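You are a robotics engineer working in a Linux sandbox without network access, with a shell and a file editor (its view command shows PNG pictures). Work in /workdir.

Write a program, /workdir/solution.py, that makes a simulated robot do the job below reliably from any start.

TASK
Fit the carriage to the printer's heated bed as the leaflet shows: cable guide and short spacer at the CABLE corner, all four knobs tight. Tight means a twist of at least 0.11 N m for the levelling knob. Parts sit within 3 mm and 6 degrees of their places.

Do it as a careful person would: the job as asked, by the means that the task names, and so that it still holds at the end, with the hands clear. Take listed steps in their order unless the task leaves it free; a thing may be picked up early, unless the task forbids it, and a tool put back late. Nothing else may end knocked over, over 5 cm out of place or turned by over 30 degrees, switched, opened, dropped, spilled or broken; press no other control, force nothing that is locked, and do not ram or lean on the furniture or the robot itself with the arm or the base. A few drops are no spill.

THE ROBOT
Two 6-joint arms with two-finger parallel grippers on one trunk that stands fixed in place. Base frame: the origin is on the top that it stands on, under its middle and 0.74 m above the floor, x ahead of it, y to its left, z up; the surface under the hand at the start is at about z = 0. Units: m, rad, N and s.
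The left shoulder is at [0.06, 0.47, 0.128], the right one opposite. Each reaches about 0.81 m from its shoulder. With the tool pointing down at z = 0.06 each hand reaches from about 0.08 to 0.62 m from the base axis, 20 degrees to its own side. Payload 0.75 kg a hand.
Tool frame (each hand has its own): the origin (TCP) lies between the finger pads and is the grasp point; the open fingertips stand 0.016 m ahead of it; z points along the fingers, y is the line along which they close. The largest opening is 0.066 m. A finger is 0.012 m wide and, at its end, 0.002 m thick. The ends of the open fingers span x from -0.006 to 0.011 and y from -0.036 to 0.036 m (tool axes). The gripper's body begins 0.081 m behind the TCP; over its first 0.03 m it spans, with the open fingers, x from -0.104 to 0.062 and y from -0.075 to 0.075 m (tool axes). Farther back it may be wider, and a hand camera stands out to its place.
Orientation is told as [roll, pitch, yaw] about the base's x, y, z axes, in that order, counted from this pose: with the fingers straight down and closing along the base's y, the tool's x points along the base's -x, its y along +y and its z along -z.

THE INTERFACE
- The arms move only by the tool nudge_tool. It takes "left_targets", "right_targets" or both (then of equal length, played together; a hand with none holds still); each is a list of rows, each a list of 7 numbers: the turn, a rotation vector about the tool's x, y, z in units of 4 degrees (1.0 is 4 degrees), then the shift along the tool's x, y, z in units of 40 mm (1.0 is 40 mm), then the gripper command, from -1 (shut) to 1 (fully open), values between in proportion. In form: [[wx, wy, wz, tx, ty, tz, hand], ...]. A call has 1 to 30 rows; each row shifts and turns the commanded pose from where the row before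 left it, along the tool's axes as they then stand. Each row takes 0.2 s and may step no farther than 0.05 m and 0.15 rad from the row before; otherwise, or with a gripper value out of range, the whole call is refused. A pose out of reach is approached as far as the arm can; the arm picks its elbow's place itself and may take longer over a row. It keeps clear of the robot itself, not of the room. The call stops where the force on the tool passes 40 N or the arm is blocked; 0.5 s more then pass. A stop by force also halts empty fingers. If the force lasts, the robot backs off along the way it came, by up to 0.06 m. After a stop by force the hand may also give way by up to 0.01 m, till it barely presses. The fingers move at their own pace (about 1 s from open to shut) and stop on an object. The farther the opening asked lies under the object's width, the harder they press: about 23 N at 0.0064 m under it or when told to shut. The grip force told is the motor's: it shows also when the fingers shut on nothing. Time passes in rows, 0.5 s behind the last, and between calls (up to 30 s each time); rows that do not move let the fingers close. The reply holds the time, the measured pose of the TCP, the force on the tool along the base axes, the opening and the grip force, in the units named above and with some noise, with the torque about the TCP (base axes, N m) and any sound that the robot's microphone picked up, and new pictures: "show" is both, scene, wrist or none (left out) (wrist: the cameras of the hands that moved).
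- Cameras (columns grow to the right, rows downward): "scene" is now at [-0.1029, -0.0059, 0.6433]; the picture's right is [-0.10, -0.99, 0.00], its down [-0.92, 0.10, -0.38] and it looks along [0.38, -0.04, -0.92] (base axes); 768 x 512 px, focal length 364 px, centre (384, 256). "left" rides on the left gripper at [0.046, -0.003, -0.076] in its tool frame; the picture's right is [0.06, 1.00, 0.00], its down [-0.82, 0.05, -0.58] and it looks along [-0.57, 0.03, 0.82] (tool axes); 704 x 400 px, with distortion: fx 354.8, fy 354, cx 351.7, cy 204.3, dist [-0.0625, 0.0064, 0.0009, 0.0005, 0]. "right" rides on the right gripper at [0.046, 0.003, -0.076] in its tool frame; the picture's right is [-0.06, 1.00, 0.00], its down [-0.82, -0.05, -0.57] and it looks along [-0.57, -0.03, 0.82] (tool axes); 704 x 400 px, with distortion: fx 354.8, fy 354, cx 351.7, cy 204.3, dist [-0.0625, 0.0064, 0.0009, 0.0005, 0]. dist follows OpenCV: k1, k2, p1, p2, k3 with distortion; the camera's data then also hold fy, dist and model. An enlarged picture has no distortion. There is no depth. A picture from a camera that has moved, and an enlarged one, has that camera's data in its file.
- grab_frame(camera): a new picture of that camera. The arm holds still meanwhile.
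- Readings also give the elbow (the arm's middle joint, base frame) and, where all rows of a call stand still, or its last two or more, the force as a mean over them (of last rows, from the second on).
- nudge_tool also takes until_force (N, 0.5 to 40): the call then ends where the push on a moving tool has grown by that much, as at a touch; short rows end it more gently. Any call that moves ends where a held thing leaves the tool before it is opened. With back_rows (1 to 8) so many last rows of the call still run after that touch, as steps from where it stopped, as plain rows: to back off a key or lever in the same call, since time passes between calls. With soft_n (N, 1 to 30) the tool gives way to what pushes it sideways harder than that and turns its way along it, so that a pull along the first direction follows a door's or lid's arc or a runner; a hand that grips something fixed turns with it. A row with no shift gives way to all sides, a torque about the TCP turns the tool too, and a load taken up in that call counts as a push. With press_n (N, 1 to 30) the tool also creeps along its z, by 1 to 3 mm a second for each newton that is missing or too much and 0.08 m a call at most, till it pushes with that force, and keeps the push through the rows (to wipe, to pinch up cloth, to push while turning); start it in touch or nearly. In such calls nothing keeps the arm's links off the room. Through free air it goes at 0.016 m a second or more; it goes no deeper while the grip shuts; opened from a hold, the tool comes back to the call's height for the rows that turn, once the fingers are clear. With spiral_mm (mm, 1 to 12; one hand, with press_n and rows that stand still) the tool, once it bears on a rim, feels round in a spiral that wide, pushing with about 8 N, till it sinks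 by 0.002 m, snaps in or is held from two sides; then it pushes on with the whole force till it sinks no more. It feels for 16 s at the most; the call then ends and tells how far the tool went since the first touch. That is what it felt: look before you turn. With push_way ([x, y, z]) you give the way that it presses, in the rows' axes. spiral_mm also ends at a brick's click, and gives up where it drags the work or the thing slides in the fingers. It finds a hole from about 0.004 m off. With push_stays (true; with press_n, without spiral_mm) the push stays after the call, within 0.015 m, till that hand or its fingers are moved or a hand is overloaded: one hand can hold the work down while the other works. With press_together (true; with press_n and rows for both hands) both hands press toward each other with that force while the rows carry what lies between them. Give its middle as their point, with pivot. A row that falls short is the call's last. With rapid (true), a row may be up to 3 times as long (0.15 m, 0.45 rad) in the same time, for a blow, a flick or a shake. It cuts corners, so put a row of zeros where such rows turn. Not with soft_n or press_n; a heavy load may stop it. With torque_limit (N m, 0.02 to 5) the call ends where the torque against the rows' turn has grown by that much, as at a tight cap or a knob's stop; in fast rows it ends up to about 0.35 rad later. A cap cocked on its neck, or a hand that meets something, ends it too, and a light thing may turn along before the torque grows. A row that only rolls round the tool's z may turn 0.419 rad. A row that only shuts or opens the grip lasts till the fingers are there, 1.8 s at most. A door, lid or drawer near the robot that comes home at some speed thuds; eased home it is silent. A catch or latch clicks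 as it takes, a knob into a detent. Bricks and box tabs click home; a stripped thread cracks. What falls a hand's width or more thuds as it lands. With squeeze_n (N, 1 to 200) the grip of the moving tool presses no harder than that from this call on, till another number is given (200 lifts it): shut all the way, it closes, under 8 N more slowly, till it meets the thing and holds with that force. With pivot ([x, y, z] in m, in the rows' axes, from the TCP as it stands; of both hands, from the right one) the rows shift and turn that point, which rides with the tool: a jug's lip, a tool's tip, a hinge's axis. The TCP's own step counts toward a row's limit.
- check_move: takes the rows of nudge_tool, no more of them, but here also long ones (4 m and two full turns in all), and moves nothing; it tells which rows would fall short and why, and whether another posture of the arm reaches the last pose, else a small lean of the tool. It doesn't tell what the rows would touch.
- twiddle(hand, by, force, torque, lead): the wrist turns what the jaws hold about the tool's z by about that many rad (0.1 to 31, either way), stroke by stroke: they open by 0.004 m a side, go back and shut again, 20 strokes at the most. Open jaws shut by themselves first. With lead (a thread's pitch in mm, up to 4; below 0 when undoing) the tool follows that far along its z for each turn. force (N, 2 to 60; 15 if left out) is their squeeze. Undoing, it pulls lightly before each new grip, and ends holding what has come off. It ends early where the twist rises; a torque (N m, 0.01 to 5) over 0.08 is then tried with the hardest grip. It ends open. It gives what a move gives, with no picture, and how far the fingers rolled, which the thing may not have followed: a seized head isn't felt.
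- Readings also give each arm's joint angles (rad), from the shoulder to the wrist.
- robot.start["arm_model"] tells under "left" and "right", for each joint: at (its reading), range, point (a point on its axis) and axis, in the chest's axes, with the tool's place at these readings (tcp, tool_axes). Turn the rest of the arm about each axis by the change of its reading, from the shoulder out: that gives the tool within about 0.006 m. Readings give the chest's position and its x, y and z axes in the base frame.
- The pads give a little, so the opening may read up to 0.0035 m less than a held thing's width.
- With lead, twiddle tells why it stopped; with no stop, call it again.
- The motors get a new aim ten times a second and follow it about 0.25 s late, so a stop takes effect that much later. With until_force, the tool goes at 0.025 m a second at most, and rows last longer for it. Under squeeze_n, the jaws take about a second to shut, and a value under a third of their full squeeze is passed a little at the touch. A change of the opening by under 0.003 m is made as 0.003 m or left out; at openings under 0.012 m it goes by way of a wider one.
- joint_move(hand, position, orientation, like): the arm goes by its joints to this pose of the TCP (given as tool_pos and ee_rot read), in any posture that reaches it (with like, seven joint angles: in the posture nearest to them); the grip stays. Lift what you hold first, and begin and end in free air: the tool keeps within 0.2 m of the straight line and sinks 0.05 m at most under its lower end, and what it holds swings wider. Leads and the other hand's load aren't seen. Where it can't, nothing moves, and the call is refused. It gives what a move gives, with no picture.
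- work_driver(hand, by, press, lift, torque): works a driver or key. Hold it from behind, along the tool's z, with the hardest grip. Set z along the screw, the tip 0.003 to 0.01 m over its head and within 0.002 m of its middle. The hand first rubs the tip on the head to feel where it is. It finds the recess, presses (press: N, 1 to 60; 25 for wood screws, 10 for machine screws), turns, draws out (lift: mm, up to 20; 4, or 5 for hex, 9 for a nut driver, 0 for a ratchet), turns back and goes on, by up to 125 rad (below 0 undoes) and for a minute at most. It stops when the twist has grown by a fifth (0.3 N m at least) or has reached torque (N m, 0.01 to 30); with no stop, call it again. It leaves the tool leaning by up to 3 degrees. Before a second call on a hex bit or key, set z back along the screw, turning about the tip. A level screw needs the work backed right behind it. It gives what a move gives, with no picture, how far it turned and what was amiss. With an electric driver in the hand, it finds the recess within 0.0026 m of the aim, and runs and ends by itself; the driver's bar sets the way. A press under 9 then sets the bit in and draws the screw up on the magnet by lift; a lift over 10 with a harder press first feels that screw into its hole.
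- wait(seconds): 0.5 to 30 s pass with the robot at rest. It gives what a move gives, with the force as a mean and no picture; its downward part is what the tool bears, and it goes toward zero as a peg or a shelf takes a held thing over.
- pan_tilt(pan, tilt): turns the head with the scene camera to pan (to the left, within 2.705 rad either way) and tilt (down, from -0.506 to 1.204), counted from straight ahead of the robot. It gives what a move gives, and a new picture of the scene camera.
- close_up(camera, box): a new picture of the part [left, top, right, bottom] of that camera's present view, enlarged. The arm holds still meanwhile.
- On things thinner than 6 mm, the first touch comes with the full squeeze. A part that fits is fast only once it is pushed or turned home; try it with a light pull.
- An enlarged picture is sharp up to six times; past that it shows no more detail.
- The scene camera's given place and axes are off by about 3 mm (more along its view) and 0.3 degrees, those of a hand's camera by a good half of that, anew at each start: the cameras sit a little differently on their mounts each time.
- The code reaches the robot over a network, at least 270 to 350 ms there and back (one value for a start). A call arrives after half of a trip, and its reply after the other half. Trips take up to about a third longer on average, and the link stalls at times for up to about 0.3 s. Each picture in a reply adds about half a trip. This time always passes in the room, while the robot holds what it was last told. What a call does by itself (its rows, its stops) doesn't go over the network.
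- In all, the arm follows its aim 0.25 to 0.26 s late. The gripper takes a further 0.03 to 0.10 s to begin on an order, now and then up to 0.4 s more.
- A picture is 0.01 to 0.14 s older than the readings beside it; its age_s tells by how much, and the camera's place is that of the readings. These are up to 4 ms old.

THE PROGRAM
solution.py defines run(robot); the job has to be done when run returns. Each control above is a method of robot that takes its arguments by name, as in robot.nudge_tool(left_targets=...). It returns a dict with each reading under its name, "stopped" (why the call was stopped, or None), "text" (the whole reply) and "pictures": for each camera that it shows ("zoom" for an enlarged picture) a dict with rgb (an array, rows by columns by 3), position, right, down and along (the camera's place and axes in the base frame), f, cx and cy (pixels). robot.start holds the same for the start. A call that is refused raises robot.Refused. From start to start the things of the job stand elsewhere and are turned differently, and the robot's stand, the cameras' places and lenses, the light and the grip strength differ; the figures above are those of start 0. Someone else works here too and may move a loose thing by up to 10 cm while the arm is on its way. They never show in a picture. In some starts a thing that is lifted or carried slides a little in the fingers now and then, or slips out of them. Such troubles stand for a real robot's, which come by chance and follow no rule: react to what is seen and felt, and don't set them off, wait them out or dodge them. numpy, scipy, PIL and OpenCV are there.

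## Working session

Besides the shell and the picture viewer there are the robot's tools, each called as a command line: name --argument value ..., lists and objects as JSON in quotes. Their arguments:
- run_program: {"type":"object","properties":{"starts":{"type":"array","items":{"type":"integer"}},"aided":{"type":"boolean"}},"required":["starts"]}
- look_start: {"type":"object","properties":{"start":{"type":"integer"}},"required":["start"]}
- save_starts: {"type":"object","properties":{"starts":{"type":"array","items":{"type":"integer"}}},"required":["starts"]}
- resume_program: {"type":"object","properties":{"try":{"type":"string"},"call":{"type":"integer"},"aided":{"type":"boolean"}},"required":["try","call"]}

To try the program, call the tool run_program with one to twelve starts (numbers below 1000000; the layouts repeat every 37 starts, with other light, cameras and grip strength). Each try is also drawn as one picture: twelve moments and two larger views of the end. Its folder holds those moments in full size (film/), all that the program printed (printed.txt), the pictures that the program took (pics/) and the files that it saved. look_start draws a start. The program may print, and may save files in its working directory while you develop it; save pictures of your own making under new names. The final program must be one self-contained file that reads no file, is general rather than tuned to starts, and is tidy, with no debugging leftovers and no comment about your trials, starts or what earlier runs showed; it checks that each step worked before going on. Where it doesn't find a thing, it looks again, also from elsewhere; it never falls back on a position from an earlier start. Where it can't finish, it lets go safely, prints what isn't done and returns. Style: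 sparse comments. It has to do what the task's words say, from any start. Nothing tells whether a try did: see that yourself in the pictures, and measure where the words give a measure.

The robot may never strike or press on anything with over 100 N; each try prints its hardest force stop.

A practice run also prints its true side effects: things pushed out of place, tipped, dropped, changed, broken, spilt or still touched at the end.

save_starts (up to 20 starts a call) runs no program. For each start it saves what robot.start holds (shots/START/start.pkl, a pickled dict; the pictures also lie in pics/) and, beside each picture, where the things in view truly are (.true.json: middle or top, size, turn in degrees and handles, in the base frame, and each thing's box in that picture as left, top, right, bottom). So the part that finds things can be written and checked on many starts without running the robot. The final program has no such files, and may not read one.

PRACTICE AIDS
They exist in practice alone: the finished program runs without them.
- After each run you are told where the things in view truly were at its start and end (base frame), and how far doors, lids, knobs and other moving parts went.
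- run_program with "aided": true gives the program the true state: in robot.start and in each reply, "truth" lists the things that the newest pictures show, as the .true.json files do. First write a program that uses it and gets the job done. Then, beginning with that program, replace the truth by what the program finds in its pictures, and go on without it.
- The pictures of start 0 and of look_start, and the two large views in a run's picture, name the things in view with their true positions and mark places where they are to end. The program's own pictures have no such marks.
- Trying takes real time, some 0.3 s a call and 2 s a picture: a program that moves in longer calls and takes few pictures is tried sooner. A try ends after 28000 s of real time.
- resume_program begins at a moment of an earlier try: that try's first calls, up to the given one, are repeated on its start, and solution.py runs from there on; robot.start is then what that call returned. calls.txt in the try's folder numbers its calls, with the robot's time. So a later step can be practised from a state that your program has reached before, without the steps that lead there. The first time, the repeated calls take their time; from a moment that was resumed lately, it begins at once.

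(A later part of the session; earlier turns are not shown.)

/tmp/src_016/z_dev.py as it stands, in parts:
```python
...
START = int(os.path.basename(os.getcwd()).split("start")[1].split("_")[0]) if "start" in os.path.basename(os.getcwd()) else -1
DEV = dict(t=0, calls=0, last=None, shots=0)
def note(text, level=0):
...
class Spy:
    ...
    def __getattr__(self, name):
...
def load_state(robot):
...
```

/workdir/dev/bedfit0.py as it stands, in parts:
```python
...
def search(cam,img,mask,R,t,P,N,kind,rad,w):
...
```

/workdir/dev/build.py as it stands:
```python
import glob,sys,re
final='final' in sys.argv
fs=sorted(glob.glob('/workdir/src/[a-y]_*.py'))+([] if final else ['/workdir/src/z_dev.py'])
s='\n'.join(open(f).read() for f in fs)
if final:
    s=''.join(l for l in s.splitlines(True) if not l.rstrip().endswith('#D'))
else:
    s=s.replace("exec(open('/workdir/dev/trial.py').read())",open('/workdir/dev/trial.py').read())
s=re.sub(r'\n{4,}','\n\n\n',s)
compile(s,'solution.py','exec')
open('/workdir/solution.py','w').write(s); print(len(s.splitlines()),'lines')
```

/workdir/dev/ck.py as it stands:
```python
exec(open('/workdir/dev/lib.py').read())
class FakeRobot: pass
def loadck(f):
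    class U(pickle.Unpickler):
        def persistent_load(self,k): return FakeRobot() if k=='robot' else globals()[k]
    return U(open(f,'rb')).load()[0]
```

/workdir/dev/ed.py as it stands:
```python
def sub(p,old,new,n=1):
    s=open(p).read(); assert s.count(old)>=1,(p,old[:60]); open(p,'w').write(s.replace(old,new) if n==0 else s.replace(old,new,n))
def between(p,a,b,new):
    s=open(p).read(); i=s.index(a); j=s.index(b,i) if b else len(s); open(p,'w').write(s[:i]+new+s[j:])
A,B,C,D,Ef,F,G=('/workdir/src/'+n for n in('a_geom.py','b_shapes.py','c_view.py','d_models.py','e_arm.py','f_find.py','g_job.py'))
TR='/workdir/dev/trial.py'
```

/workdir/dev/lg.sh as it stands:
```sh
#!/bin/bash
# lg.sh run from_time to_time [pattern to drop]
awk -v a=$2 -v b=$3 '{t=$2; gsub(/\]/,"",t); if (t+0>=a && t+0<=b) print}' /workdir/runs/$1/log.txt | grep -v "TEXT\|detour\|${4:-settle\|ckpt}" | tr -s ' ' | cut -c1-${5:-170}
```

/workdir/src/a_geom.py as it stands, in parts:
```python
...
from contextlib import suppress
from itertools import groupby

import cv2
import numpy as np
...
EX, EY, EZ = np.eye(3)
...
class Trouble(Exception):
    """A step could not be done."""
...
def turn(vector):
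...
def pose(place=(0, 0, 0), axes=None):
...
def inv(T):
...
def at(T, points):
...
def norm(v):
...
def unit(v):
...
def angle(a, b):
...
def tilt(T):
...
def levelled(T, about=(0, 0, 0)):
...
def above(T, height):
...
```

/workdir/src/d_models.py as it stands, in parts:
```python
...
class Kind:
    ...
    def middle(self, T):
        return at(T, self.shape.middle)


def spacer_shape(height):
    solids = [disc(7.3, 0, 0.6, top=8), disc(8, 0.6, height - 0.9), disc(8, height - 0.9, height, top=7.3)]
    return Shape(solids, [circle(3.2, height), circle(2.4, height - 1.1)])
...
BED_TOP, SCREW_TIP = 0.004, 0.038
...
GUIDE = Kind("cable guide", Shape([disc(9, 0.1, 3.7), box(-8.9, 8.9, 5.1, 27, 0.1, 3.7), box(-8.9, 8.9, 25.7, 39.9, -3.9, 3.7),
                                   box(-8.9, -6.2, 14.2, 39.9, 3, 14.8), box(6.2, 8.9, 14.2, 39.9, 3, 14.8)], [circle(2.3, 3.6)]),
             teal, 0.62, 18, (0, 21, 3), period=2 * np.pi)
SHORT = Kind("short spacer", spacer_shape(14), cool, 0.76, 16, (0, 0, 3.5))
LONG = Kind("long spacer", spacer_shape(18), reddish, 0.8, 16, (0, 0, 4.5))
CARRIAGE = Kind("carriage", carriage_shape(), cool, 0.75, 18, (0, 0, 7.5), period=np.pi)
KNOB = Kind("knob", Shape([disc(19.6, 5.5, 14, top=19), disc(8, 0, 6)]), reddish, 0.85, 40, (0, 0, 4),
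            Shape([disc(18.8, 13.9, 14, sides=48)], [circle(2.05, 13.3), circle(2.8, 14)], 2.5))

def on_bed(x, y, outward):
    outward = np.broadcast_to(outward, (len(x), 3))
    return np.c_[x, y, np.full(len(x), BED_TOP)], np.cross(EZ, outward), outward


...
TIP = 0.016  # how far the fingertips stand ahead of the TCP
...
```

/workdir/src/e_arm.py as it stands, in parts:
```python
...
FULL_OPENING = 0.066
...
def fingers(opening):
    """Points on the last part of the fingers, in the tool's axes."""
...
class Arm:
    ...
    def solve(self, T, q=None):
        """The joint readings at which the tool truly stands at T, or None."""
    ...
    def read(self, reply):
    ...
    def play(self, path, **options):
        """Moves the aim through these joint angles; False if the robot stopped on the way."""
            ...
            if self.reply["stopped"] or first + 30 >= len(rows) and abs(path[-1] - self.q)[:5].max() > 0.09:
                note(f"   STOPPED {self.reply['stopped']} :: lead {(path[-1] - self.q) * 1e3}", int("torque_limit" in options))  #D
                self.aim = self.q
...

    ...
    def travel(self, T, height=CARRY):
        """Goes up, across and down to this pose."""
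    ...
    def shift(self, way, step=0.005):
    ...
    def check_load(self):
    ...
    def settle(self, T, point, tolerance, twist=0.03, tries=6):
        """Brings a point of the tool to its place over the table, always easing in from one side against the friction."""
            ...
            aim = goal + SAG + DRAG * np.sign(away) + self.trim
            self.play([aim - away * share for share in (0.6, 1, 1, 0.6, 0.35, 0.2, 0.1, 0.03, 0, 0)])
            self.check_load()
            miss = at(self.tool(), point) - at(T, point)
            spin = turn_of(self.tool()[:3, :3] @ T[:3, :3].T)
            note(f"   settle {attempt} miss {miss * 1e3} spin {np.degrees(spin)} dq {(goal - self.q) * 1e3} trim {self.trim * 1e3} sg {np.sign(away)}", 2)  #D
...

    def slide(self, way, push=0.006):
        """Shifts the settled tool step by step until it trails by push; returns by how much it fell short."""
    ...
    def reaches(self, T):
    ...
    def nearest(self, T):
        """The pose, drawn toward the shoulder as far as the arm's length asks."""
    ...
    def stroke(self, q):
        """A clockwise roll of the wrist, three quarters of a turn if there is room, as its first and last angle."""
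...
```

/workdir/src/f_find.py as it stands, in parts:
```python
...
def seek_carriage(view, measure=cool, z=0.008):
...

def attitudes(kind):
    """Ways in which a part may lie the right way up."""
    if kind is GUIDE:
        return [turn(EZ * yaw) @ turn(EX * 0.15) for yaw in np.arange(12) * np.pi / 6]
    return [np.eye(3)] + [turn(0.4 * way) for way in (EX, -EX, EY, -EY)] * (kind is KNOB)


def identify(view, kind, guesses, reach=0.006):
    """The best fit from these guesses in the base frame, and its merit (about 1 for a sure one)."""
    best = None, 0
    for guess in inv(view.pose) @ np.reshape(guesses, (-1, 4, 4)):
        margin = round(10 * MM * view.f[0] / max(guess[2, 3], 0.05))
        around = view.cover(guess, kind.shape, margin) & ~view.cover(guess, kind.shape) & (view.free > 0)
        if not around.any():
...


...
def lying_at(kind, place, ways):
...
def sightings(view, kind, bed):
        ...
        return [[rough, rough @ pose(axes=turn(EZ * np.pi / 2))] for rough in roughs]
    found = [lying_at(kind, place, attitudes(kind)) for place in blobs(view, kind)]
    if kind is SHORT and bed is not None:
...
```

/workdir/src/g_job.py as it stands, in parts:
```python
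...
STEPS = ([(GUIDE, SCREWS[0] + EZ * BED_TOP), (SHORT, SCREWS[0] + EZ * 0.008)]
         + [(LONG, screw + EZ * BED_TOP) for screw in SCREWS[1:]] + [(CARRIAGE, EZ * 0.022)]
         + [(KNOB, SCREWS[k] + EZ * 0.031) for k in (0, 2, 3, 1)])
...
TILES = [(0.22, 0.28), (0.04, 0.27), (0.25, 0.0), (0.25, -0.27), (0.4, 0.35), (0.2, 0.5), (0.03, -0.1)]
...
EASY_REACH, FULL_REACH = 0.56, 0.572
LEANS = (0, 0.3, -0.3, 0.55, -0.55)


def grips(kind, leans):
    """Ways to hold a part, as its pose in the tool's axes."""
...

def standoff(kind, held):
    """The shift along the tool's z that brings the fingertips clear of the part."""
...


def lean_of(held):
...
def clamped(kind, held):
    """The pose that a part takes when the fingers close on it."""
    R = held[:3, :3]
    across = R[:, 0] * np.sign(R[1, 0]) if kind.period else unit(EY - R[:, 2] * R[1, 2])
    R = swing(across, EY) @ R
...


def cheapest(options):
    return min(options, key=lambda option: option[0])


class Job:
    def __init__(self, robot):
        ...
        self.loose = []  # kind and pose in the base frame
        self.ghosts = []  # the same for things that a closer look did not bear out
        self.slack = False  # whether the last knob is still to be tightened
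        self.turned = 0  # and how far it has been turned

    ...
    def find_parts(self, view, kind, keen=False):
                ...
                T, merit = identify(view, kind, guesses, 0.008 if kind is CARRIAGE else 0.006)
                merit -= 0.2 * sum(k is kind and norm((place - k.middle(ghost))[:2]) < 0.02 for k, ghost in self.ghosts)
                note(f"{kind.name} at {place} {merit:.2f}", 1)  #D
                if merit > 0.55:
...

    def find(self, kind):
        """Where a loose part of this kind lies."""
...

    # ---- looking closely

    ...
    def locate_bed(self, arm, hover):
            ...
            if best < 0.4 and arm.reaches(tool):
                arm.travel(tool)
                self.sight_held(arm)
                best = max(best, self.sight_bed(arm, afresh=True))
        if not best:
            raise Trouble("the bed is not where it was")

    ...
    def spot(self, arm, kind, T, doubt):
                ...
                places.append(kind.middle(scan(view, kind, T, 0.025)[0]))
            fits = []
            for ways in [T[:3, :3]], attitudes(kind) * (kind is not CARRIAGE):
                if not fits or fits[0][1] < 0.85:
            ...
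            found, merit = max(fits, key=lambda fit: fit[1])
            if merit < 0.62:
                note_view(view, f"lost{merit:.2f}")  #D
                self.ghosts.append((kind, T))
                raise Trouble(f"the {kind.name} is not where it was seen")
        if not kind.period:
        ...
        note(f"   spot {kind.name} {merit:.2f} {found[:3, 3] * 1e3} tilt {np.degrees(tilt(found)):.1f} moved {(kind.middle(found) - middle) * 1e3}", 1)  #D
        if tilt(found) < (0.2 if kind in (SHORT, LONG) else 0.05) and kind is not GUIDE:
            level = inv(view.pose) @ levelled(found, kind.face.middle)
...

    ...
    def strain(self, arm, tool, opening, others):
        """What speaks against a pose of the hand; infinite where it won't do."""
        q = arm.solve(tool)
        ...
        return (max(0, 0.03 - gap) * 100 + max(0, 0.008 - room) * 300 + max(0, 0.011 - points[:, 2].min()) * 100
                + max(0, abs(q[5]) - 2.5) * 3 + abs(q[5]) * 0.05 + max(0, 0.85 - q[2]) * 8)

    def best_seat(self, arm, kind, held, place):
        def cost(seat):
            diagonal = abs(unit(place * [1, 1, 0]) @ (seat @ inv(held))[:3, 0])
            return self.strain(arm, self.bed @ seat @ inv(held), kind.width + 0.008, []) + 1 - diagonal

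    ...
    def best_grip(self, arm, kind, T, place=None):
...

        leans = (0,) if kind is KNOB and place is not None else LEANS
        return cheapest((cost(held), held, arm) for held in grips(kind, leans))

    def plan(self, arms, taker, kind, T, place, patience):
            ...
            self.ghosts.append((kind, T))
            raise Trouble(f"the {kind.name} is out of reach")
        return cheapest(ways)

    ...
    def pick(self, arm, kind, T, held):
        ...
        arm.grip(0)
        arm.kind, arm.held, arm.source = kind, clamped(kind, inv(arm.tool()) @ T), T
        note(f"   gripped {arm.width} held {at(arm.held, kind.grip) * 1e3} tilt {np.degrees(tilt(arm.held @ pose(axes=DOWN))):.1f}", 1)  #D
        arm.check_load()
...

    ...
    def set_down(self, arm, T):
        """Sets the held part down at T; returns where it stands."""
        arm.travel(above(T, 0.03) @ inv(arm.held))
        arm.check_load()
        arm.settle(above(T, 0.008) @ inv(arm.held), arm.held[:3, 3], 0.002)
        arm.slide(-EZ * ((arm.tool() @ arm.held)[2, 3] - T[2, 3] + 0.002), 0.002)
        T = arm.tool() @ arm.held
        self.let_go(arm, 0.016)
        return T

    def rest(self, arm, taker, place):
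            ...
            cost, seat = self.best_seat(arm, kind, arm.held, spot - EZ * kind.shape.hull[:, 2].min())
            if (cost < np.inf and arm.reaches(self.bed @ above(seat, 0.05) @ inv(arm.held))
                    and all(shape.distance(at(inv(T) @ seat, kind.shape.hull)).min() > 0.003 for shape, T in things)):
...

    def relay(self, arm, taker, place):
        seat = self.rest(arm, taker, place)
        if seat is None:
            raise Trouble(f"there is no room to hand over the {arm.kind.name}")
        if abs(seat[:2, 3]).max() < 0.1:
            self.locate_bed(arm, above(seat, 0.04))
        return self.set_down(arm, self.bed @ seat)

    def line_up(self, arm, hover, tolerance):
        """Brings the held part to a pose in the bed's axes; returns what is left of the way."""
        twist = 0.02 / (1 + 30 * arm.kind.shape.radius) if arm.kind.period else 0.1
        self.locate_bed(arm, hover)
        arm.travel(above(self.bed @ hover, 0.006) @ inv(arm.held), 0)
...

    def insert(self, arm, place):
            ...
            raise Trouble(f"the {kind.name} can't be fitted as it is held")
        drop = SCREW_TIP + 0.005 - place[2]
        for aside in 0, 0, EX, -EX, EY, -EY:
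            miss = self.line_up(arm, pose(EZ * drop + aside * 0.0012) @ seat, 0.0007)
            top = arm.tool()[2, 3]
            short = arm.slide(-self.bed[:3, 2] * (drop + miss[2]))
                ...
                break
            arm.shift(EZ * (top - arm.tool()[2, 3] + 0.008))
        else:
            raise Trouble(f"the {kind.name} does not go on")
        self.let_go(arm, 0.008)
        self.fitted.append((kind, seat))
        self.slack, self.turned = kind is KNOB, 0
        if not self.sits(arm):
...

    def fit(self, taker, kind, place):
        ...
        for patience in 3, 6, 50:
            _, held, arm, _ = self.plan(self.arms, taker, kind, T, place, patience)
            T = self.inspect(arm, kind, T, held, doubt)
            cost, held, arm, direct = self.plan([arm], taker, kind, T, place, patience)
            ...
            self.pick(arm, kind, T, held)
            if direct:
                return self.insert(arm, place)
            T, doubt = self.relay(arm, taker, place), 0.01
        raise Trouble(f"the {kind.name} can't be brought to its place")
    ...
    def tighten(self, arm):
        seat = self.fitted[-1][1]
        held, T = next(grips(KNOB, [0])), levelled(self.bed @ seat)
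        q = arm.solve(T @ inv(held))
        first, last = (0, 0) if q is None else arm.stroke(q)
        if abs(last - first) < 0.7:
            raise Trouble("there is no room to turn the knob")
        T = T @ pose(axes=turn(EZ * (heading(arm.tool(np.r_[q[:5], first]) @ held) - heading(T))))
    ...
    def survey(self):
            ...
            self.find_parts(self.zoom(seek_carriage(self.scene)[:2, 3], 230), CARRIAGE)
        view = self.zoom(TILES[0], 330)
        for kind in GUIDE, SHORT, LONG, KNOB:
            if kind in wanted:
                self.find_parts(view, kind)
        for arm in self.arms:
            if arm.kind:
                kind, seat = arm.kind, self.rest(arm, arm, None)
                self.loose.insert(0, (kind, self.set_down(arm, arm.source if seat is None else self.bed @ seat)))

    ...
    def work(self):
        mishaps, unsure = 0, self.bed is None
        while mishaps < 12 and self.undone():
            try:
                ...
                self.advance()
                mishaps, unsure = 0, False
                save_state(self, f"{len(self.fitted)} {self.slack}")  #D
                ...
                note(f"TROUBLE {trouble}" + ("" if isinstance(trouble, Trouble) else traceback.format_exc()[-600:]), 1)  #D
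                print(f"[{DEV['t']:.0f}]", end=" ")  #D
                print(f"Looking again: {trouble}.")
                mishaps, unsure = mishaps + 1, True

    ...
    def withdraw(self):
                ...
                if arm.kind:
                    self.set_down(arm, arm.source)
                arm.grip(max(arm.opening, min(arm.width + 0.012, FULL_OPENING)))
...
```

```bash
cd /workdir && dev/lg.sh 017_start8 205 262 'ckpt' 190 | head -40; awk '$1>=112 && $1<=126' runs/017_start8/moves.txt | tr -s ' ' | cut -c1-210; dev/lg.sh 017_start4 1326 1336 ckpt 120; ls runs/017_start4/ov | awk -F_ '$1>700 && $1<760' | tr '\n' ' '
```

```text
[103 210] sight bed 1 1 [0.95 0.95 0.88 0.36 0. ] moved [-0.26 -0.06 -0.64] [-0.07 0.14 -0.06]
[104 210] placed short spacer 0.79 off [ 0.03 -0.8 0.79] [-0.28 0.07 0.07]
[107 219] spot long spacer 1.02 [213.67 223.8 10.63] tilt 0.2 moved [0.24 3.21 3.63]
[107 219] long spacer by left cost 3.00 lean 0.00 direct False
[110 225] settle 0 miss [-2. 0.24 0.51] spin [-0.48 -0.29 0.36] dq [ -5.35 11.08 -11.36 -0.06 10.15 -11.63] trim [-1.69 -6.85 8.75 1.76 -6.19 -2.66] sg [ 1. 1. 1. 1. -1. 1.]
[111 228] settle 1 miss [-1.4 -0.08 0.19] spin [-0.14 0.02 0.18] dq [-3.05 3.59 -3.57 -1.97 1.88 -4.95] trim [-4.1 -1.87 3.64 1.74 -1.62 -7.89] sg [ 1. 1. 1. 1. -1. 1.]
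[112 231] settle 2 miss [-0.71 -1.42 0.77] spin [ 0.01 -0.03 -0.12] dq [-4.98 -0.7 4.05 0.61 -3.24 -3.31] trim [ -5.47 -0.25 2.03 0.85 -0.77 -10.12] sg [ 1. 1. 1. 1. -1. 1.]
[113 234] settle 3 miss [-0.19 -0.43 0.17] spin [ 0.01 -0.03 0.06] dq [-1.71 -0.32 1.1 0.68 -0.65 -3.14] trim [ -7.71 -0.57 3.85 1.12 -2.23 -11.61] sg [ 1. 1. 1. 1. -1. 1.]
[114 234] spot long spacer 0.86 [213.55 223.92 9.04] tilt 0.1 moved [-0.14 0.18 -1.36]
[114 234] pick miss [ 0.49 0.33 21.1 ]
[115 237] slide 21.1 told 8.0 went [-0. 0.52 -7.19] F [ 0.2 -1.3 5.6]
[116 238] slide 21.1 told 15.2 went [ -0.27 0.14 -15.8 ] F [ 0.4 -1.7 6.4]
[117 240] slide 21.1 told 20.5 went [ -0.7 0.56 -20.56] F [ 0.5 -0.1 6.2]
[118 241] STOPPED stopped in row 1 (left hand): the force on the tool passed its limit at 40 N (the readings are from after the stop); the commanded pose is now the measured one :: lead [ -8
[119 242] gripped 0.0132 held [ 0.76 0. 16.44] tilt 0.7
[121 245] sight held 0.81 moved [ 1.2 0.01 -1.17] [-0.49 0.46 -0.01] width 0.0132
[121 245] rest 0.71 of 9 [-0.04 0. 0. ]
[123 249] sight held 0.87 moved [ 0.24 0.05 -0.24] [-0.23 0.25 -0. ] width 0.0132
[124 249] sight bed 1 1 [0.74 0.9 0.98 0. 0. ] moved [ 0.32 -0.28 0.54] [ 0.05 -0.14 0.06]
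[126 256] settle 0 miss [ 1.89 2.21 -1.55] spin [ 0.07 0.18 -0.21] dq [ 6.72 0.15 -6.03 -2.73 3.47 11.67] trim [ -8.48 -0.71 4.35 1.43 -2.52 -13.02] sg [ 1. 1. 1. 1. -1. 1.]
[127 258] settle 1 miss [ 1.34 1.31 -0.46] spin [ 0.01 -0.04 0.07] dq [ 3.44 1.53 -4.35 0.73 2.92 1.87] trim [-3.1 -0.59 -0.48 -0.76 0.25 -3.69] sg [ 1. 1. 1. 1. -1. 1.]
[128 260] slide 9.5 told 6.0 went [-1.19 -0.59 -6.25] F [ 1. -0.1 4.5]
[129 262] slide 9.5 told 9.3 went [-1.18 -0.59 -7.85] F [ 2.9 -6.2 12. ]
112 231.3 left p [214.4 219.67 51.18] q [ 1.03 -0.03 2.25 -0.03 0.93 -0.07] lead [ -8.45 1.05 2.08 5.46 -2.01 -10.43] F [-0.6, -1.9, 5.2] M [0.31, 0.08, -0.02] w 0.034 
113 234.2 left p [214.92 220.67 50.57] q [ 1.02 -0.03 2.25 -0.03 0.92 -0.07] lead [ -7.42 1.11 0.95 5.8 -0.88 -11.75] F [-0.1, -0.5, 5.1] M [0.13, -0.01, -0.05] w 0.034 
115 236.6 left p [214.92 221.19 43.38] q [ 1.02 -0.02 2.26 -0.03 0.9 -0.07] lead [ -6.95 3.03 1.96 6.64 -5.81 -12.41] F [0.2, -1.3, 5.6] M [0.28, 0.15, -0.07] w 0.034 
116 238.4 left p [214.66 220.81 34.78] q [ 1.02 0. 2.27 -0.03 0.87 -0.07] lead [ -7.44 -0.28 0.08 4.79 0.19 -13.54] F [0.4, -1.7, 6.4] M [0.24, 0.2, 0.03] w 0.034 
117 239.9 left p [214.23 221.23 30.01] q [ 1.02 0.01 2.28 -0.03 0.85 -0.07] lead [ -8.2 2.61 -1.29 5.28 -1.35 -15.04] F [0.5, -0.1, 6.2] M [0.22, 0.21, 0.03] w 0.034 
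120 244.6 left p [213.49 221.92 64.56] q [ 1.02 -0.07 2.23 -0.03 0.98 -0.07] lead [ -1.16 -25.77 -15.66 -1.19 5.52 0.51] F [1.1, -1.4, -9.1] M [-0.25, -0.16, -0.01] w 0.0132 
122 249.4 left p [230.15 21.32 93.62] q [ 1.21 0.47 1.35 -0.03 1.34 -0.43] lead [ -2.65 2.25 -19.27 2.28 0.46 -8.52] F [-5.4, 14.6, -1.1] M [-0.21, -0.2, -0.02] w 0.0132 
125 252.7 left p [231.72 39.3 54.1 ] q [ 1.19 0.46 1.51 -0.02 1.18 -0.45] lead [ -3.22 -0.88 2.9 -0.08 -11.02 -5.97] F [0.7, -1.7, 4.5] M [0.28, 0.04, 0.03] w 0.0132 
126 255.6 left p [235.37 41.48 29.97] q [ 1.18 0.49 1.55 -0.02 1.11 -0.46] lead [ 0.24 1.44 -5.69 2.7 2.95 1.65] F [-0.5, -0.2, 3.8] M [-0.02, -0.01, -0.04] w 0.0132 
[706 1326] TROUBLE the knob is not where it was seen
[711 1335] bed [ 0.3 -0.09 -0. -0.01 0. -1.57] [0.93 0.6 0.83 0. 0.76]
[712 1335] knob at [0.1 0.23 0.02] 1.05
[712 1335] knob at [0.23 0.1 0.02] 1.06
[712 1335] knob at [ 0.31 -0.01 0.02] 0.83
0706_lost0.34.jpg 0714_spot.jpg 0720_spot.jpg 0726_held.jpg 0728_held.jpg 0729_bed.jpg 0744_spot.jpg 0753_spot.jpg 0759_held.jpg 
```

```bash
cd /workdir && python3 dev/mont.py /tmp/m1.png 3 0.66 runs/017_start8/ov/{0114_spot,0121_held}.jpg runs/017_start4/ov/{0706_lost0.34,0729_bed,0744_spot,0753_spot}.jpg && grep -h "^\[11[789] " runs/017_start8/log.txt | cut -c1-300
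```

```text
[117 240]    slide 21.1 told 20.5 went [ -0.7    0.56 -20.56] F [ 0.5 -0.1  6.2]
[118 241]    STOPPED stopped in row 1 (left hand): the force on the tool passed its limit at 40 N (the readings are from after the stop); the commanded pose is now the measured one :: lead [ -8.2   -0.03  -0.15   5.67  -3.87 -16.23]
[119 242]    gripped 0.0132 held [ 0.76  0.   16.44] tilt 0.7
```

View /tmp/m1.png

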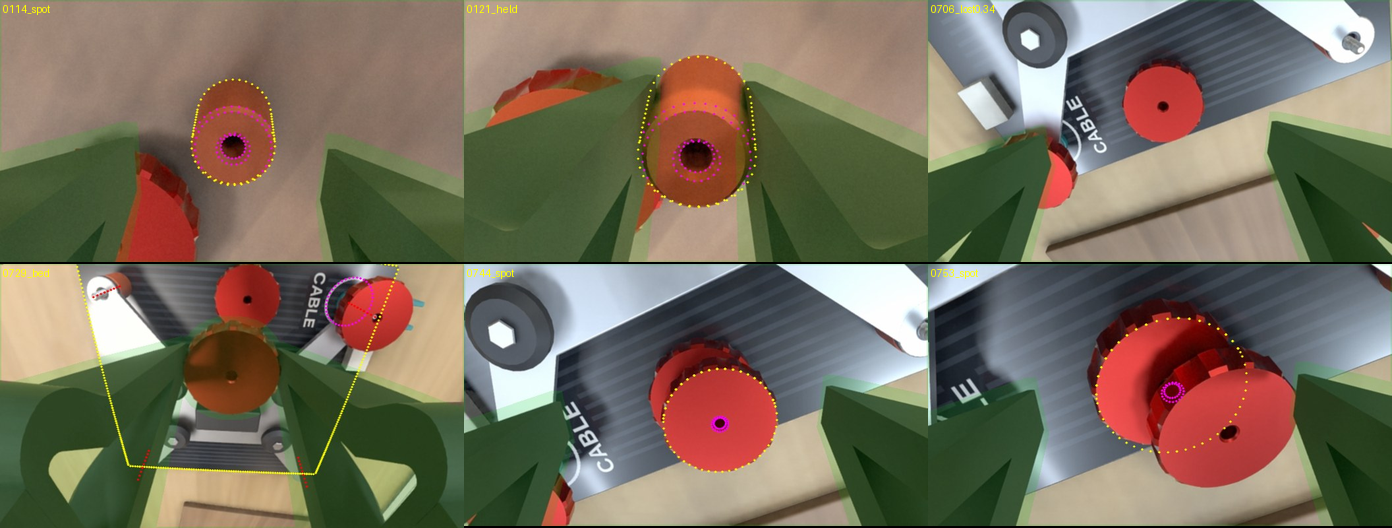

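```bash
cd /workdir && cat > /tmp/a.py <<'E'
import re,glob,numpy as np
v=[]
for f in glob.glob('/workdir/runs/01[67]*/log.txt'):
    for l in open(f):
        m=re.search(r'\[(\d+) (\d+)\]\s+settle (\d) miss \[(.*?)\]',l)
        if m: v.append((np.linalg.norm(np.array(m[4].split(),float)).round(1),int(m[3]),f.split('/')[-2],m[2],m[4]))
v.sort(reverse=True); print(len(v)); [print(x) for x in v[:26]]
E
python3 /tmp/a.py
```

```text
1455
(np.float64(31.1), 0, '017_start4', '1299', '15.37  2.11 26.99')
(np.float64(28.9), 1, '017_start4', '1302', '12.74  4.12 25.63')
(np.float64(28.1), 4, '017_start4', '1313', ' 6.69  5.38 26.72')
(np.float64(26.8), 3, '017_start4', '1309', ' 6.67  5.45 25.36')
(np.float64(26.7), 0, '016_start10', '381', ' -8.35  -3.1  -25.2 ')
(np.float64(26.4), 2, '017_start4', '1306', ' 8.42  4.67 24.63')
(np.float64(26.2), 5, '017_start4', '1316', ' 4.79  4.99 25.32')
(np.float64(21.7), 1, '017_start4', '1414', '-11.46   0.08 -18.47')
(np.float64(17.6), 0, '017_start4', '1412', '-13.19   1.71 -11.49')
(np.float64(15.6), 0, '016_start10', '255', ' 9.31  0.67 12.5 ')
(np.float64(13.0), 3, '016_start10', '266', ' 7.14  1.29 10.83')
(np.float64(12.9), 1, '016_start10', '259', ' 6.73 -0.6  10.97')
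(np.float64(12.7), 2, '016_start10', '262', ' 6.77  0.77 10.73')
(np.float64(12.2), 2, '017_start4', '1417', ' -4.94   0.79 -11.08')
(np.float64(10.1), 0, '017_start4', '1826', '-5.88  4.71 -6.73')
(np.float64(9.0), 0, '017_start4', '1372', '4.9  0.93 7.54')
(np.float64(8.1), 0, '017_start19', '1389', ' 0.73 -4.14  6.89')
(np.float64(7.8), 1, '017_start4', '1375', ' 4.26 -1.62  6.37')
(np.float64(7.7), 4, '016_start10', '270', '2.91 0.7  7.14')
(np.float64(7.3), 0, '016_start5', '1034', '0.43 1.88 7.09')
(np.float64(7.2), 0, '017_start6', '1309', '-2.39 -1.96 -6.55')
(np.float64(7.2), 0, '016_start1', '871', '2.14 4.92 4.76')
(np.float64(7.1), 0, '017_start7', '1415', ' 1.83 -1.53 -6.66')
(np.float64(6.9), 0, '017_start9', '241', '-1.63  1.57 -6.55')
(np.float64(6.8), 5, '016_start10', '274', '2.14 1.12 6.36')
(np.float64(6.7), 0, '017_start2', '1334', ' 1.38 -4.89 -4.33')
```

```bash
cd /workdir && cat > /tmp/e.py <<'E'
exec(open('/workdir/dev/ed.py').read())
sub(Ef,'''            self.play([aim - away * share for share in (0.6, 1, 1, 0.6, 0.35, 0.2, 0.1, 0.03, 0, 0)])
            self.check_load()
            miss = at(self.tool(), point) - at(T, point)
''','''            moved = self.play([aim - away * share for share in (0.6, 1, 1, 0.6, 0.35, 0.2, 0.1, 0.03, 0, 0)])
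            miss = at(self.tool(), point) - at(T, point)
            if not moved or miss[2] > (0.006 if attempt > 1 else 0.012):
                self.trim = np.zeros(6)
                self.shift(EZ * 0.03)
                raise Trouble(f"something is under the {self.side} hand")
            self.check_load()
''')
sub(G,'''                arm.travel(tool)
                self.sight_held(arm)
''','''                arm.travel(tool)
                arm.settle(tool, EZ * TIP, 0, tries=1)
                self.sight_held(arm)
''')
sub(G,'''        held, T = next(grips(KNOB, [0])), levelled(self.bed @ seat)
        q = arm.solve(T @ inv(held))
        first, last = (0, 0) if q is None else arm.stroke(q)
''','''        held, T = next(grips(KNOB, [0])), levelled(self.bed @ seat)
        postures = (arm.solve(T @ yaw @ inv(held)) for yaw in seats(KNOB, (0, 0, 0)))
        q = next((q for q in postures if q is not None), None)
        first, last = (0, 0) if q is None else arm.stroke(q)
''')
sub(G,"+ max(0, 0.85 - q[2]) * 8)","+ max(0, 0.85 - q[2]) * 8 + max(0, 0.5 - q[4]) * 15)")
sub(G,'''            miss = self.line_up(arm, pose(EZ * drop + aside * 0.0012) @ seat, 0.0007)
''','''            miss = self.line_up(arm, pose(EZ * drop + aside * 0.0012) @ seat, 0.0007)
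''')
sub(G,'''            arm.shift(EZ * (top - arm.tool()[2, 3] + 0.008))
        else:
''','''            arm.shift(EZ * (top - arm.tool()[2, 3] + 0.008))
            self.sight_held(arm)
            if angle(arm.held[:3, 2], upright) > 0.2:
                raise Trouble(f"the {kind.name} has tipped in the fingers")
        else:
''')
sub(G,"        drop = SCREW_TIP + 0.005 - place[2]\n","        drop, upright = SCREW_TIP + 0.005 - place[2], arm.held[:3, 2]\n")
sub(G,'''        arm.kind, arm.held, arm.source = kind, clamped(kind, inv(arm.tool()) @ T), T
''','''        arm.kind, arm.held, arm.source = kind, clamped(kind, inv(arm.tool()) @ T), (arm.tool(), kind.bottom(T))
''')
sub(D,'''        return at(T, self.shape.middle)
''','''        return at(T, self.shape.middle)

    def bottom(self, T):
        return at(T, self.shape.hull)[:, 2].min()
''')
sub(G,'''        T = arm.tool() @ arm.held
        self.let_go(arm, 0.016)
        return T
''','''        found = arm.tool() @ arm.held
        self.let_go(arm, 0.016)
        return above(found, T[2, 3] - found[2, 3])

    def put_back(self, arm):
        tool, level = arm.source
        return self.set_down(arm, above(tool @ arm.held, max(level - arm.kind.bottom(tool @ arm.held), 0)))
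''')
sub(G,"self.loose.insert(0, (kind, self.set_down(arm, arm.source if seat is None else self.bed @ seat)))","self.loose.insert(0, (kind, self.put_back(arm) if seat is None else self.set_down(arm, self.bed @ seat)))")
sub(G,"self.set_down(arm, arm.source)","self.put_back(arm)")
# ghosts only rank the finds
sub(G,'''                merit -= 0.2 * sum(k is kind and norm((place - k.middle(ghost))[:2]) < 0.02 for k, ghost in self.ghosts)
''','')
between(G,"    def find(self, kind):","    # ---- looking closely",'''    def failures(self, kind, T):
        return sum(k is kind and norm((k.middle(T) - k.middle(ghost))[:2]) < 0.015 for k, ghost in self.ghosts)

    def find(self, kind):
        """Where a loose part of this kind lies: a sure one that has not failed before, else the likeliest."""
        views = self.views(kind)
        finds = [(1, T) for k, T in self.loose if k is kind]
        while not (sure := [T for k, T in self.loose if k is kind and not self.failures(k, T)]):
            view = next(views, None)
            if view is None:
                break
            finds += self.find_parts(view, kind, keen=True)
        if not sure and not finds:
            raise Trouble(f"no {kind.name} is seen")
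        found = sure[0] if sure else max(finds, key=lambda find: find[0] - 0.15 * self.failures(kind, find[1]))[1]
        self.loose = [(k, T) for k, T in self.loose if T is not found]
        return found

''')
sub(G,'''        view = self.zoom(TILES[0], 330)
        for kind in GUIDE, SHORT, LONG, KNOB:
            if kind in wanted:
                self.find_parts(view, kind)
''','''        for view in self.zoom(self.bed[:2, 3], 230), self.zoom(TILES[0], 330):
            for kind in GUIDE, SHORT, LONG, KNOB:
                if kind in wanted:
                    self.find_parts(view, kind)
''')
E
python3 /tmp/e.py && python3 dev/build.py && grep -n "def survey" -A26 src/g_job.py
```

```text
1695 lines
547:    def survey(self):
548-        """Empties the hands and looks afresh at where things are."""
549-        for arm in self.arms:
550-            if not arm.kind and not arm.opening:
551-                arm.grip(min(arm.width + 0.012, FULL_OPENING))
552-            arm.sync()
553-        self.overview()
554-        self.room.leaflet = seek_leaflet(self.scene)
555-        self.find_bed()
556-        self.loose = []
557-        wanted = [kind for kind, _ in STEPS[len(self.fitted):]]
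558-        if CARRIAGE in wanted:
559-            self.find_parts(self.zoom(seek_carriage(self.scene)[:2, 3], 230), CARRIAGE)
560-        for view in self.zoom(self.bed[:2, 3], 230), self.zoom(TILES[0], 330):
561-            for kind in GUIDE, SHORT, LONG, KNOB:
562-                if kind in wanted:
563-                    self.find_parts(view, kind)
564-        for arm in self.arms:
565-            if arm.kind:
566-                kind, seat = arm.kind, self.rest(arm, arm, None)
567-                self.loose.insert(0, (kind, self.put_back(arm) if seat is None else self.set_down(arm, self.bed @ seat)))
568-
569-    def advance(self):
570-        """Takes the next step."""
571-        for arm in self.arms[::-1]:
572-            if not arm.calibrated:
573-                return self.calibrate(arm)
```

```bash
cd /workdir && cat > /tmp/e.py <<'E'
exec(open('/workdir/dev/ed.py').read())
between(F,"def attitudes(kind):","def identify(",'''def attitudes(kind):
    """Ways in which a part may lie the right way up."""
    if kind is GUIDE:
        return [turn(EZ * yaw) @ turn(EX * 0.15) for yaw in np.arange(12) * np.pi / 6]
    return [np.eye(3)] + [turn(0.4 * way) for way in (EX, -EX, EY, -EY)] * (kind is KNOB)


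def fallen(kind):
    """Ways in which a spacer may lie on its side."""
    return [turn(EZ * yaw) @ turn(EX * np.pi / 2) for yaw in np.arange(6) * np.pi / 6 if kind in SPACERS]


''')
sub(D,'''

def on_bed(x, y''','''SPACERS = SHORT, LONG


def on_bed(x, y''')
sub(F,"lying_at(kind, place, attitudes(kind)) for place in blobs","lying_at(kind, place, attitudes(kind) + fallen(kind)) for place in blobs")
between(G,"            fits = []\n            for ways in","            if merit < 0.62:",'''            merit = 0
            for ways in [T[:3, :3]], attitudes(kind) * (kind is not CARRIAGE), fallen(kind):
                if merit < 0.9:
                    guesses = [guess for place in places for guess in lying_at(kind, place, ways)]
                    found, merit = max((found, merit), identify(view, kind, guesses, 0.012 if kind is CARRIAGE else 0.006), key=itemgetter(1))
''')
sub(A,"from itertools import groupby\n","from itertools import groupby\nfrom operator import itemgetter\n")
sub(G,"(0.2 if kind in (SHORT, LONG) else 0.05)","(0.2 if kind in SPACERS else 0.05)")
sub(G,'''def standoff(kind, held):''','''def side_grips(kind, T):
    """Ways to hold a part that has fallen over, leaning over either of its ends."""
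    level = unit(np.cross(EZ, T[:3, 2]))
    for y in level, -level:
        for lean in STEEPEST, -STEEPEST:
            R = np.c_[np.cross(y, -EZ), y, -EZ] @ turn(EY * lean)
            yield inv(pose(kind.middle(T) - R @ [0.003, 0, TIP - 0.003], R)) @ T


def standoff(kind, held):''')
sub(G,"LEANS = (0, 0.3, -0.3, 0.55, -0.55)\n","LEANS, STEEPEST = (0, 0.3, -0.3, 0.55, -0.55), 0.62\n")
sub(G,'''    R = held[:3, :3]
    across =''','''    if kind in SPACERS and held[2, 2] > 0:
        held = held @ pose(2 * kind.shape.middle, turn(EX * np.pi))
    R = held[:3, :3]
    across =''')
sub(G,'''def cheapest(options):
    return min(options, key=lambda option: option[0])
''','''def tipped(kind, held, seat):
    """The seat, tipped as far as it takes for the hand not to lean too steeply; let go, the part rights itself."""
    T = seat @ pose(axes=turn(unit(np.cross(held[2, :3], -EZ)) * max(lean_of(held) - STEEPEST, 0)))
    return above(T, kind.bottom(seat) - kind.bottom(T))


def cheapest(options):
    return min(options, key=itemgetter(0))
''')
sub(G,"return self.strain(arm, self.bed @ seat @ inv(held), kind.width + 0.008, []) + 1 - diagonal","return self.strain(arm, self.bed @ tipped(kind, held, seat) @ inv(held), kind.width + 0.008, []) + 1 - diagonal")
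sub(G,'''        leans = (0,) if kind is KNOB and place is not None else LEANS
        return cheapest((cost(held), held, arm) for held in grips(kind, leans))
''','''        if tilt(T) > 1:
            return cheapest((self.strain(arm, T @ inv(held), kind.width + 0.018, self.loose), held, arm) for held in side_grips(kind, T))
        leans = (0,) if kind is KNOB and place is not None else LEANS
        return cheapest((cost(held), held, arm) for held in grips(kind, leans))
''')
sub(G,'''        """Sets the held part down at T; returns where it stands."""
        arm.travel(above(T, 0.03) @ inv(arm.held))
        arm.check_load()
        arm.settle(above(T, 0.008) @ inv(arm.held), arm.held[:3, 3], 0.002)
        arm.slide(-EZ * ((arm.tool() @ arm.held)[2, 3] - T[2, 3] + 0.002), 0.002)
        found = arm.tool() @ arm.held
        self.let_go(arm, 0.016)
        return above(found, T[2, 3] - found[2, 3])
''','''        """Sets the held part down at T."""
        arm.travel(arm.nearest(above(T, 0.03) @ inv(arm.held)))
        arm.check_load()
        arm.settle(above(T, 0.008) @ inv(arm.held), arm.held[:3, 3], 0.002)
        arm.slide(-EZ * ((arm.tool() @ arm.held)[2, 3] - T[2, 3] + 0.002), 0.002)
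        self.let_go(arm, 0.016)
''')
sub(G,"        return self.set_down(arm, above(tool @ arm.held,","        self.set_down(arm, above(tool @ arm.held,")
sub(G,"arm.reaches(self.bed @ above(seat, 0.05) @ inv(arm.held))","arm.reaches(self.bed @ above(tipped(kind, arm.held, seat), 0.05) @ inv(arm.held))")
between(G,"    def relay(self, arm, taker, place):","    def line_up(",'''    def relay(self, arm, taker, place):
        """Sets the held part down where the taker can get it; returns its pose."""
        seat = self.rest(arm, taker, place)
        if seat is None:
            self.put_back(arm)
            raise Trouble("there is no room to hand a part over")
        if abs(seat[:2, 3]).max() < 0.1:
            self.locate_bed(arm, above(tipped(arm.kind, arm.held, seat), 0.04))
        self.set_down(arm, self.bed @ tipped(arm.kind, arm.held, seat))
        return self.bed @ seat

''')
between(G,"        self.loose = []\n        wanted =","    def advance(self):",'''        self.take_stock()
        for arm in self.arms:
            if arm.kind:
                kind, seat = arm.kind, self.rest(arm, arm, None)
                if seat is None:
                    self.put_back(arm)
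                else:
                    self.set_down(arm, self.bed @ tipped(kind, arm.held, seat))
                    self.loose.insert(0, (kind, self.bed @ seat))

''')
sub(G,'''    def failures(self, kind, T):''','''    def take_stock(self):
        self.loose, wanted = [], [kind for kind, _ in STEPS[len(self.fitted):]]
        if CARRIAGE in wanted:
            self.find_parts(self.zoom(seek_carriage(self.scene)[:2, 3], 230), CARRIAGE)
        for view in self.zoom(self.bed[:2, 3], 230), self.zoom(TILES[0], 330):
            for kind in GUIDE, SHORT, LONG, KNOB:
                if kind in wanted:
                    self.find_parts(view, kind)

    def failures(self, kind, T):''')
sub(G,"if k is kind and not self.failures(k, T)]):","if k is kind and self.failures(k, T) < 2]):")
sub(G,"found = sure[0] if sure else max(finds, key=lambda find: find[0] - 0.15 * self.failures(kind, find[1]))[1]","found = max([(1, T) for T in sure] or finds, key=lambda find: find[0] - 0.15 * self.failures(kind, find[1]))[1]")
sub(G,"a sure one that has not failed before, else the likeliest.","a sure one that has not failed twice, else the likeliest.")
sub(G,'''                self.ghosts.append((kind, T))
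                raise Trouble(f"the {kind.name} is not where''','''                raise Trouble(f"the {kind.name} is not where''')
sub(G,'''            self.ghosts.append((kind, T))
            raise Trouble(f"the {kind.name} is out of reach")''','''            raise Trouble(f"the {kind.name} is out of reach")''')
sub(G,"self.ghosts = []  # the same for things that a closer look did not bear out","self.missed = []  # the same for each attempt at taking a part that failed")
sub(G,"for k, ghost in self.ghosts)","for k, other in self.missed)")
sub(G,"k.middle(ghost)","k.middle(other)")
sub(G,'''            _, held, arm, _ = self.plan(self.arms, taker, kind, T, place, patience)
''','''            self.missed.append((kind, T))
            _, held, arm, _ = self.plan(self.arms, taker, kind, T, place, patience)
''')
sub(G,'''            if direct:
                return self.insert(arm, place)
''','''            self.missed.pop()
            if direct and lean_of(arm.held) < STEEPEST + 0.1:
                return self.insert(arm, place)
''')
sub(G,"        self.slack = False  # whether the last knob","        self.mishaps, self.chance = 0, np.random.default_rng(0)\n        self.slack = False  # whether the last knob")
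sub(G,"+ max(0, 0.5 - q[4]) * 15)","+ max(0, 0.5 - q[4]) * 15\n                + 0.4 * self.mishaps * self.chance.random())")
sub(G,'''"""What speaks against a pose of the hand; infinite where it won't do."""''','''"""What speaks against a pose of the hand; infinite where it won't do. After mishaps, chance varies the choice."""''')
sub(G,"        mishaps, unsure = 0, self.bed is None\n        while mishaps < 12","        unsure = self.bed is None\n        while self.mishaps < 12")
sub(G,"mishaps, unsure = 0, False","self.mishaps, unsure = 0, False")
sub(G,"mishaps, unsure = mishaps + 1, True","self.mishaps, unsure = self.mishaps + 1, True")
open(TR,'w').write('''
DROPS = {37, 38, 42, 49}


class Dropper(Spy):
    def nudge_tool(self, **kw):
        key = next(k for k in kw if k.endswith("_targets"))
        if DEV.get('drop') and len(kw[key]) > 5:
            width, share = DEV.pop('drop')
            for row in kw[key][int(len(kw[key]) * share):]:
                row[6] = 2 * (width + 0.012) / FULL_OPENING - 1
            note(f"DROP at {share:.2f} of {len(kw[key])}", 1)
        return Spy.__getattr__(self, 'nudge_tool')(**kw)


def run(robot):
    robot = Dropper(robot)
    t0 = time.time()
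    if START in DROPS:
        plain, done, rng = Job.locate_bed, [], np.random.default_rng(START)

        def locate_bed(job, arm, hover):
            if done.count(len(job.fitted)) < 1:
                done.append(len(job.fitted))
                DEV['drop'] = arm.kind.width, rng.uniform(0.0, 0.75)
            return plain(job, arm, hover)
        Job.locate_bed = locate_bed
    try:
        job = load_state(robot) if robot.start['time_s'] > 0 else Job(robot)
        job.work()
        job.withdraw()
        note(f"undone {job.undone()}")
    except Exception:
        note(traceback.format_exc(), 1); note(' | '.join(traceback.format_exc().splitlines()[-4:])[-200:])
''')
sub(G,'''                print(f"[{DEV['t']:.0f}]", end=" ")  #D
''','''                print(f"[{DEV['t']:.0f}]", end=" ")  #D
''')
sub(Ef,'''note(f"   STOPPED {self.reply['stopped']} :: lead {(path[-1] - self.q) * 1e3}", int("torque_limit" in options))''','''note(f"   STOPPED {self.reply['stopped']} :: lead {(path[-1] - self.q) * 1e3}", 1)''')
E
python3 /tmp/e.py && python3 dev/build.py && cat > /tmp/a.py <<'E'
exec(open('/workdir/dev/ck.py').read())
job=loadck('/workdir/ckpt/3_197.8.pkl'); job.mishaps=0; job.chance=np.random.default_rng(0)
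for yaw in (0,0.8,1.6,2.4):
  for p in ((0.25,0.15),(0.15,0.3),(0.35,0.0),(0.2,-0.1)):
    T=lying_at(LONG,np.array([*p,0.008]),[turn(EZ*yaw)@turn(EX*np.pi/2)])[0]
    c,held,arm,d=job.plan(job.arms,job.arms[0],LONG,T,STEPS[2][1],3)
    arm.kind,arm.held=LONG,clamped(LONG,held); seat=job.rest(arm,job.arms[0],STEPS[2][1]); S=job.bed@tipped(LONG,arm.held,seat)
    print(yaw,p,round(c,2),arm.side,round(lean_of(arm.held),2),'tip z',at(T@inv(held),fingers(.016))[:,2].min().round(4),'seat',seat[:3,3],'tilt',round(tilt(S),2),round(LONG.bottom(S),4),'tool',round(angle((S@inv(arm.held))[:3,2],-EZ),2),at(S@inv(arm.held),fingers(.016))[:,2].min().round(4),arm.solve(S@inv(arm.held)).round(1)); arm.kind=arm.held=None
E
python3 /tmp/a.py; python3 dev/h1.py 017_start3 017_start8 | cut -c1-220 | head -8
```

```text
1745 lines
0 (0.25, 0.15) 1.67 left 0.95 tip z 0.0021 seat [ 0.    -0.04   0.004] tilt 0.34 0.0041 tool 0.61 0.0091 [ 1.5  0.4  1.8 -0.8  0.9 -1.4]
0 (0.15, 0.3) 2.84 left 0.95 tip z 0.0021 seat [ 0.    -0.078  0.004] tilt 0.33 0.0044 tool 0.63 0.0093 [ 1.1  0.7  1.3  0.6  1.5 -2.2]
start3 6 1073 lo 0.97@26,17,5 0.95@24,25,10 | kn 1.06@17,21,19 1.05@28,21,20 1.07@7,23,7
start3 7 1073 ca 0.88@23,-29,4
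start3 8 748 ca 0.84@30,35,6 | sh 0.65@46,71,13 0.53@53,17,-1 0.74@24,36,9 | lo 0.97@26,17,4 0.99@24,25,5 0.98@21,32,6 | kn 1.04@7,23,10 1.05@17,21,16 1.04@29,21,10 0.51@-1,23,8
start3 65 748 ca 0.74@34,10,-1 | sh 0.73@45,71,13 0.75@24,36,10 | lo 0.99@24,25,5 0.98@21,32,6 0.97@26,17,3 | kn 1.04@7,23,11 1.05@17,21,20 1.04@29,21,9
start3 66 1073 ca 0.78@34,10,-4 | lo 0.95@25,17,10 0.95@24,25,8 | kn 1.06@17,21,19 1.04@29,21,11 1.07@7,23,10
start3 67 748 sh 0.72@24,36,6 | lo 0.98@24,25,4 0.98@26,17,9 0.98@21,32,4 | kn 1.01@-2,22,16 1.04@7,23,14 1.05@17,21,18 0.73@28,22,14
start3 68 748 ca 0.77@34,10,-3 | sh 0.66@1,-4,18 0.73@24,36,8 | lo 0.99@24,25,7 0.99@26,17,9 1.00@21,32,5 0.70@51,-31,24 | kn 1.03@7,23,15 1.05@17,21,13 1.04@29,21,10 0.52@55,-5,12
start3 69 748 ca 0.81@34,10,-1 | lo 0.70@52,-32,14 0.60@55,-33,10 | kn 0.54@55,-4,13Traceback (most recent call last):
  File "/tmp/a.py", line 6, in <module>
    c,held,arm,d=job.plan(job.arms,job.arms[0],LONG,T,STEPS[2][1],3)
                 ~~~~~~~~^^^^^^^^^^^^^^^^^^^^^^^^^^^^^^^^^^^^^^^^^^^
  File "<string>", line 1332, in plan
Trouble: the long spacer is out of reach
```

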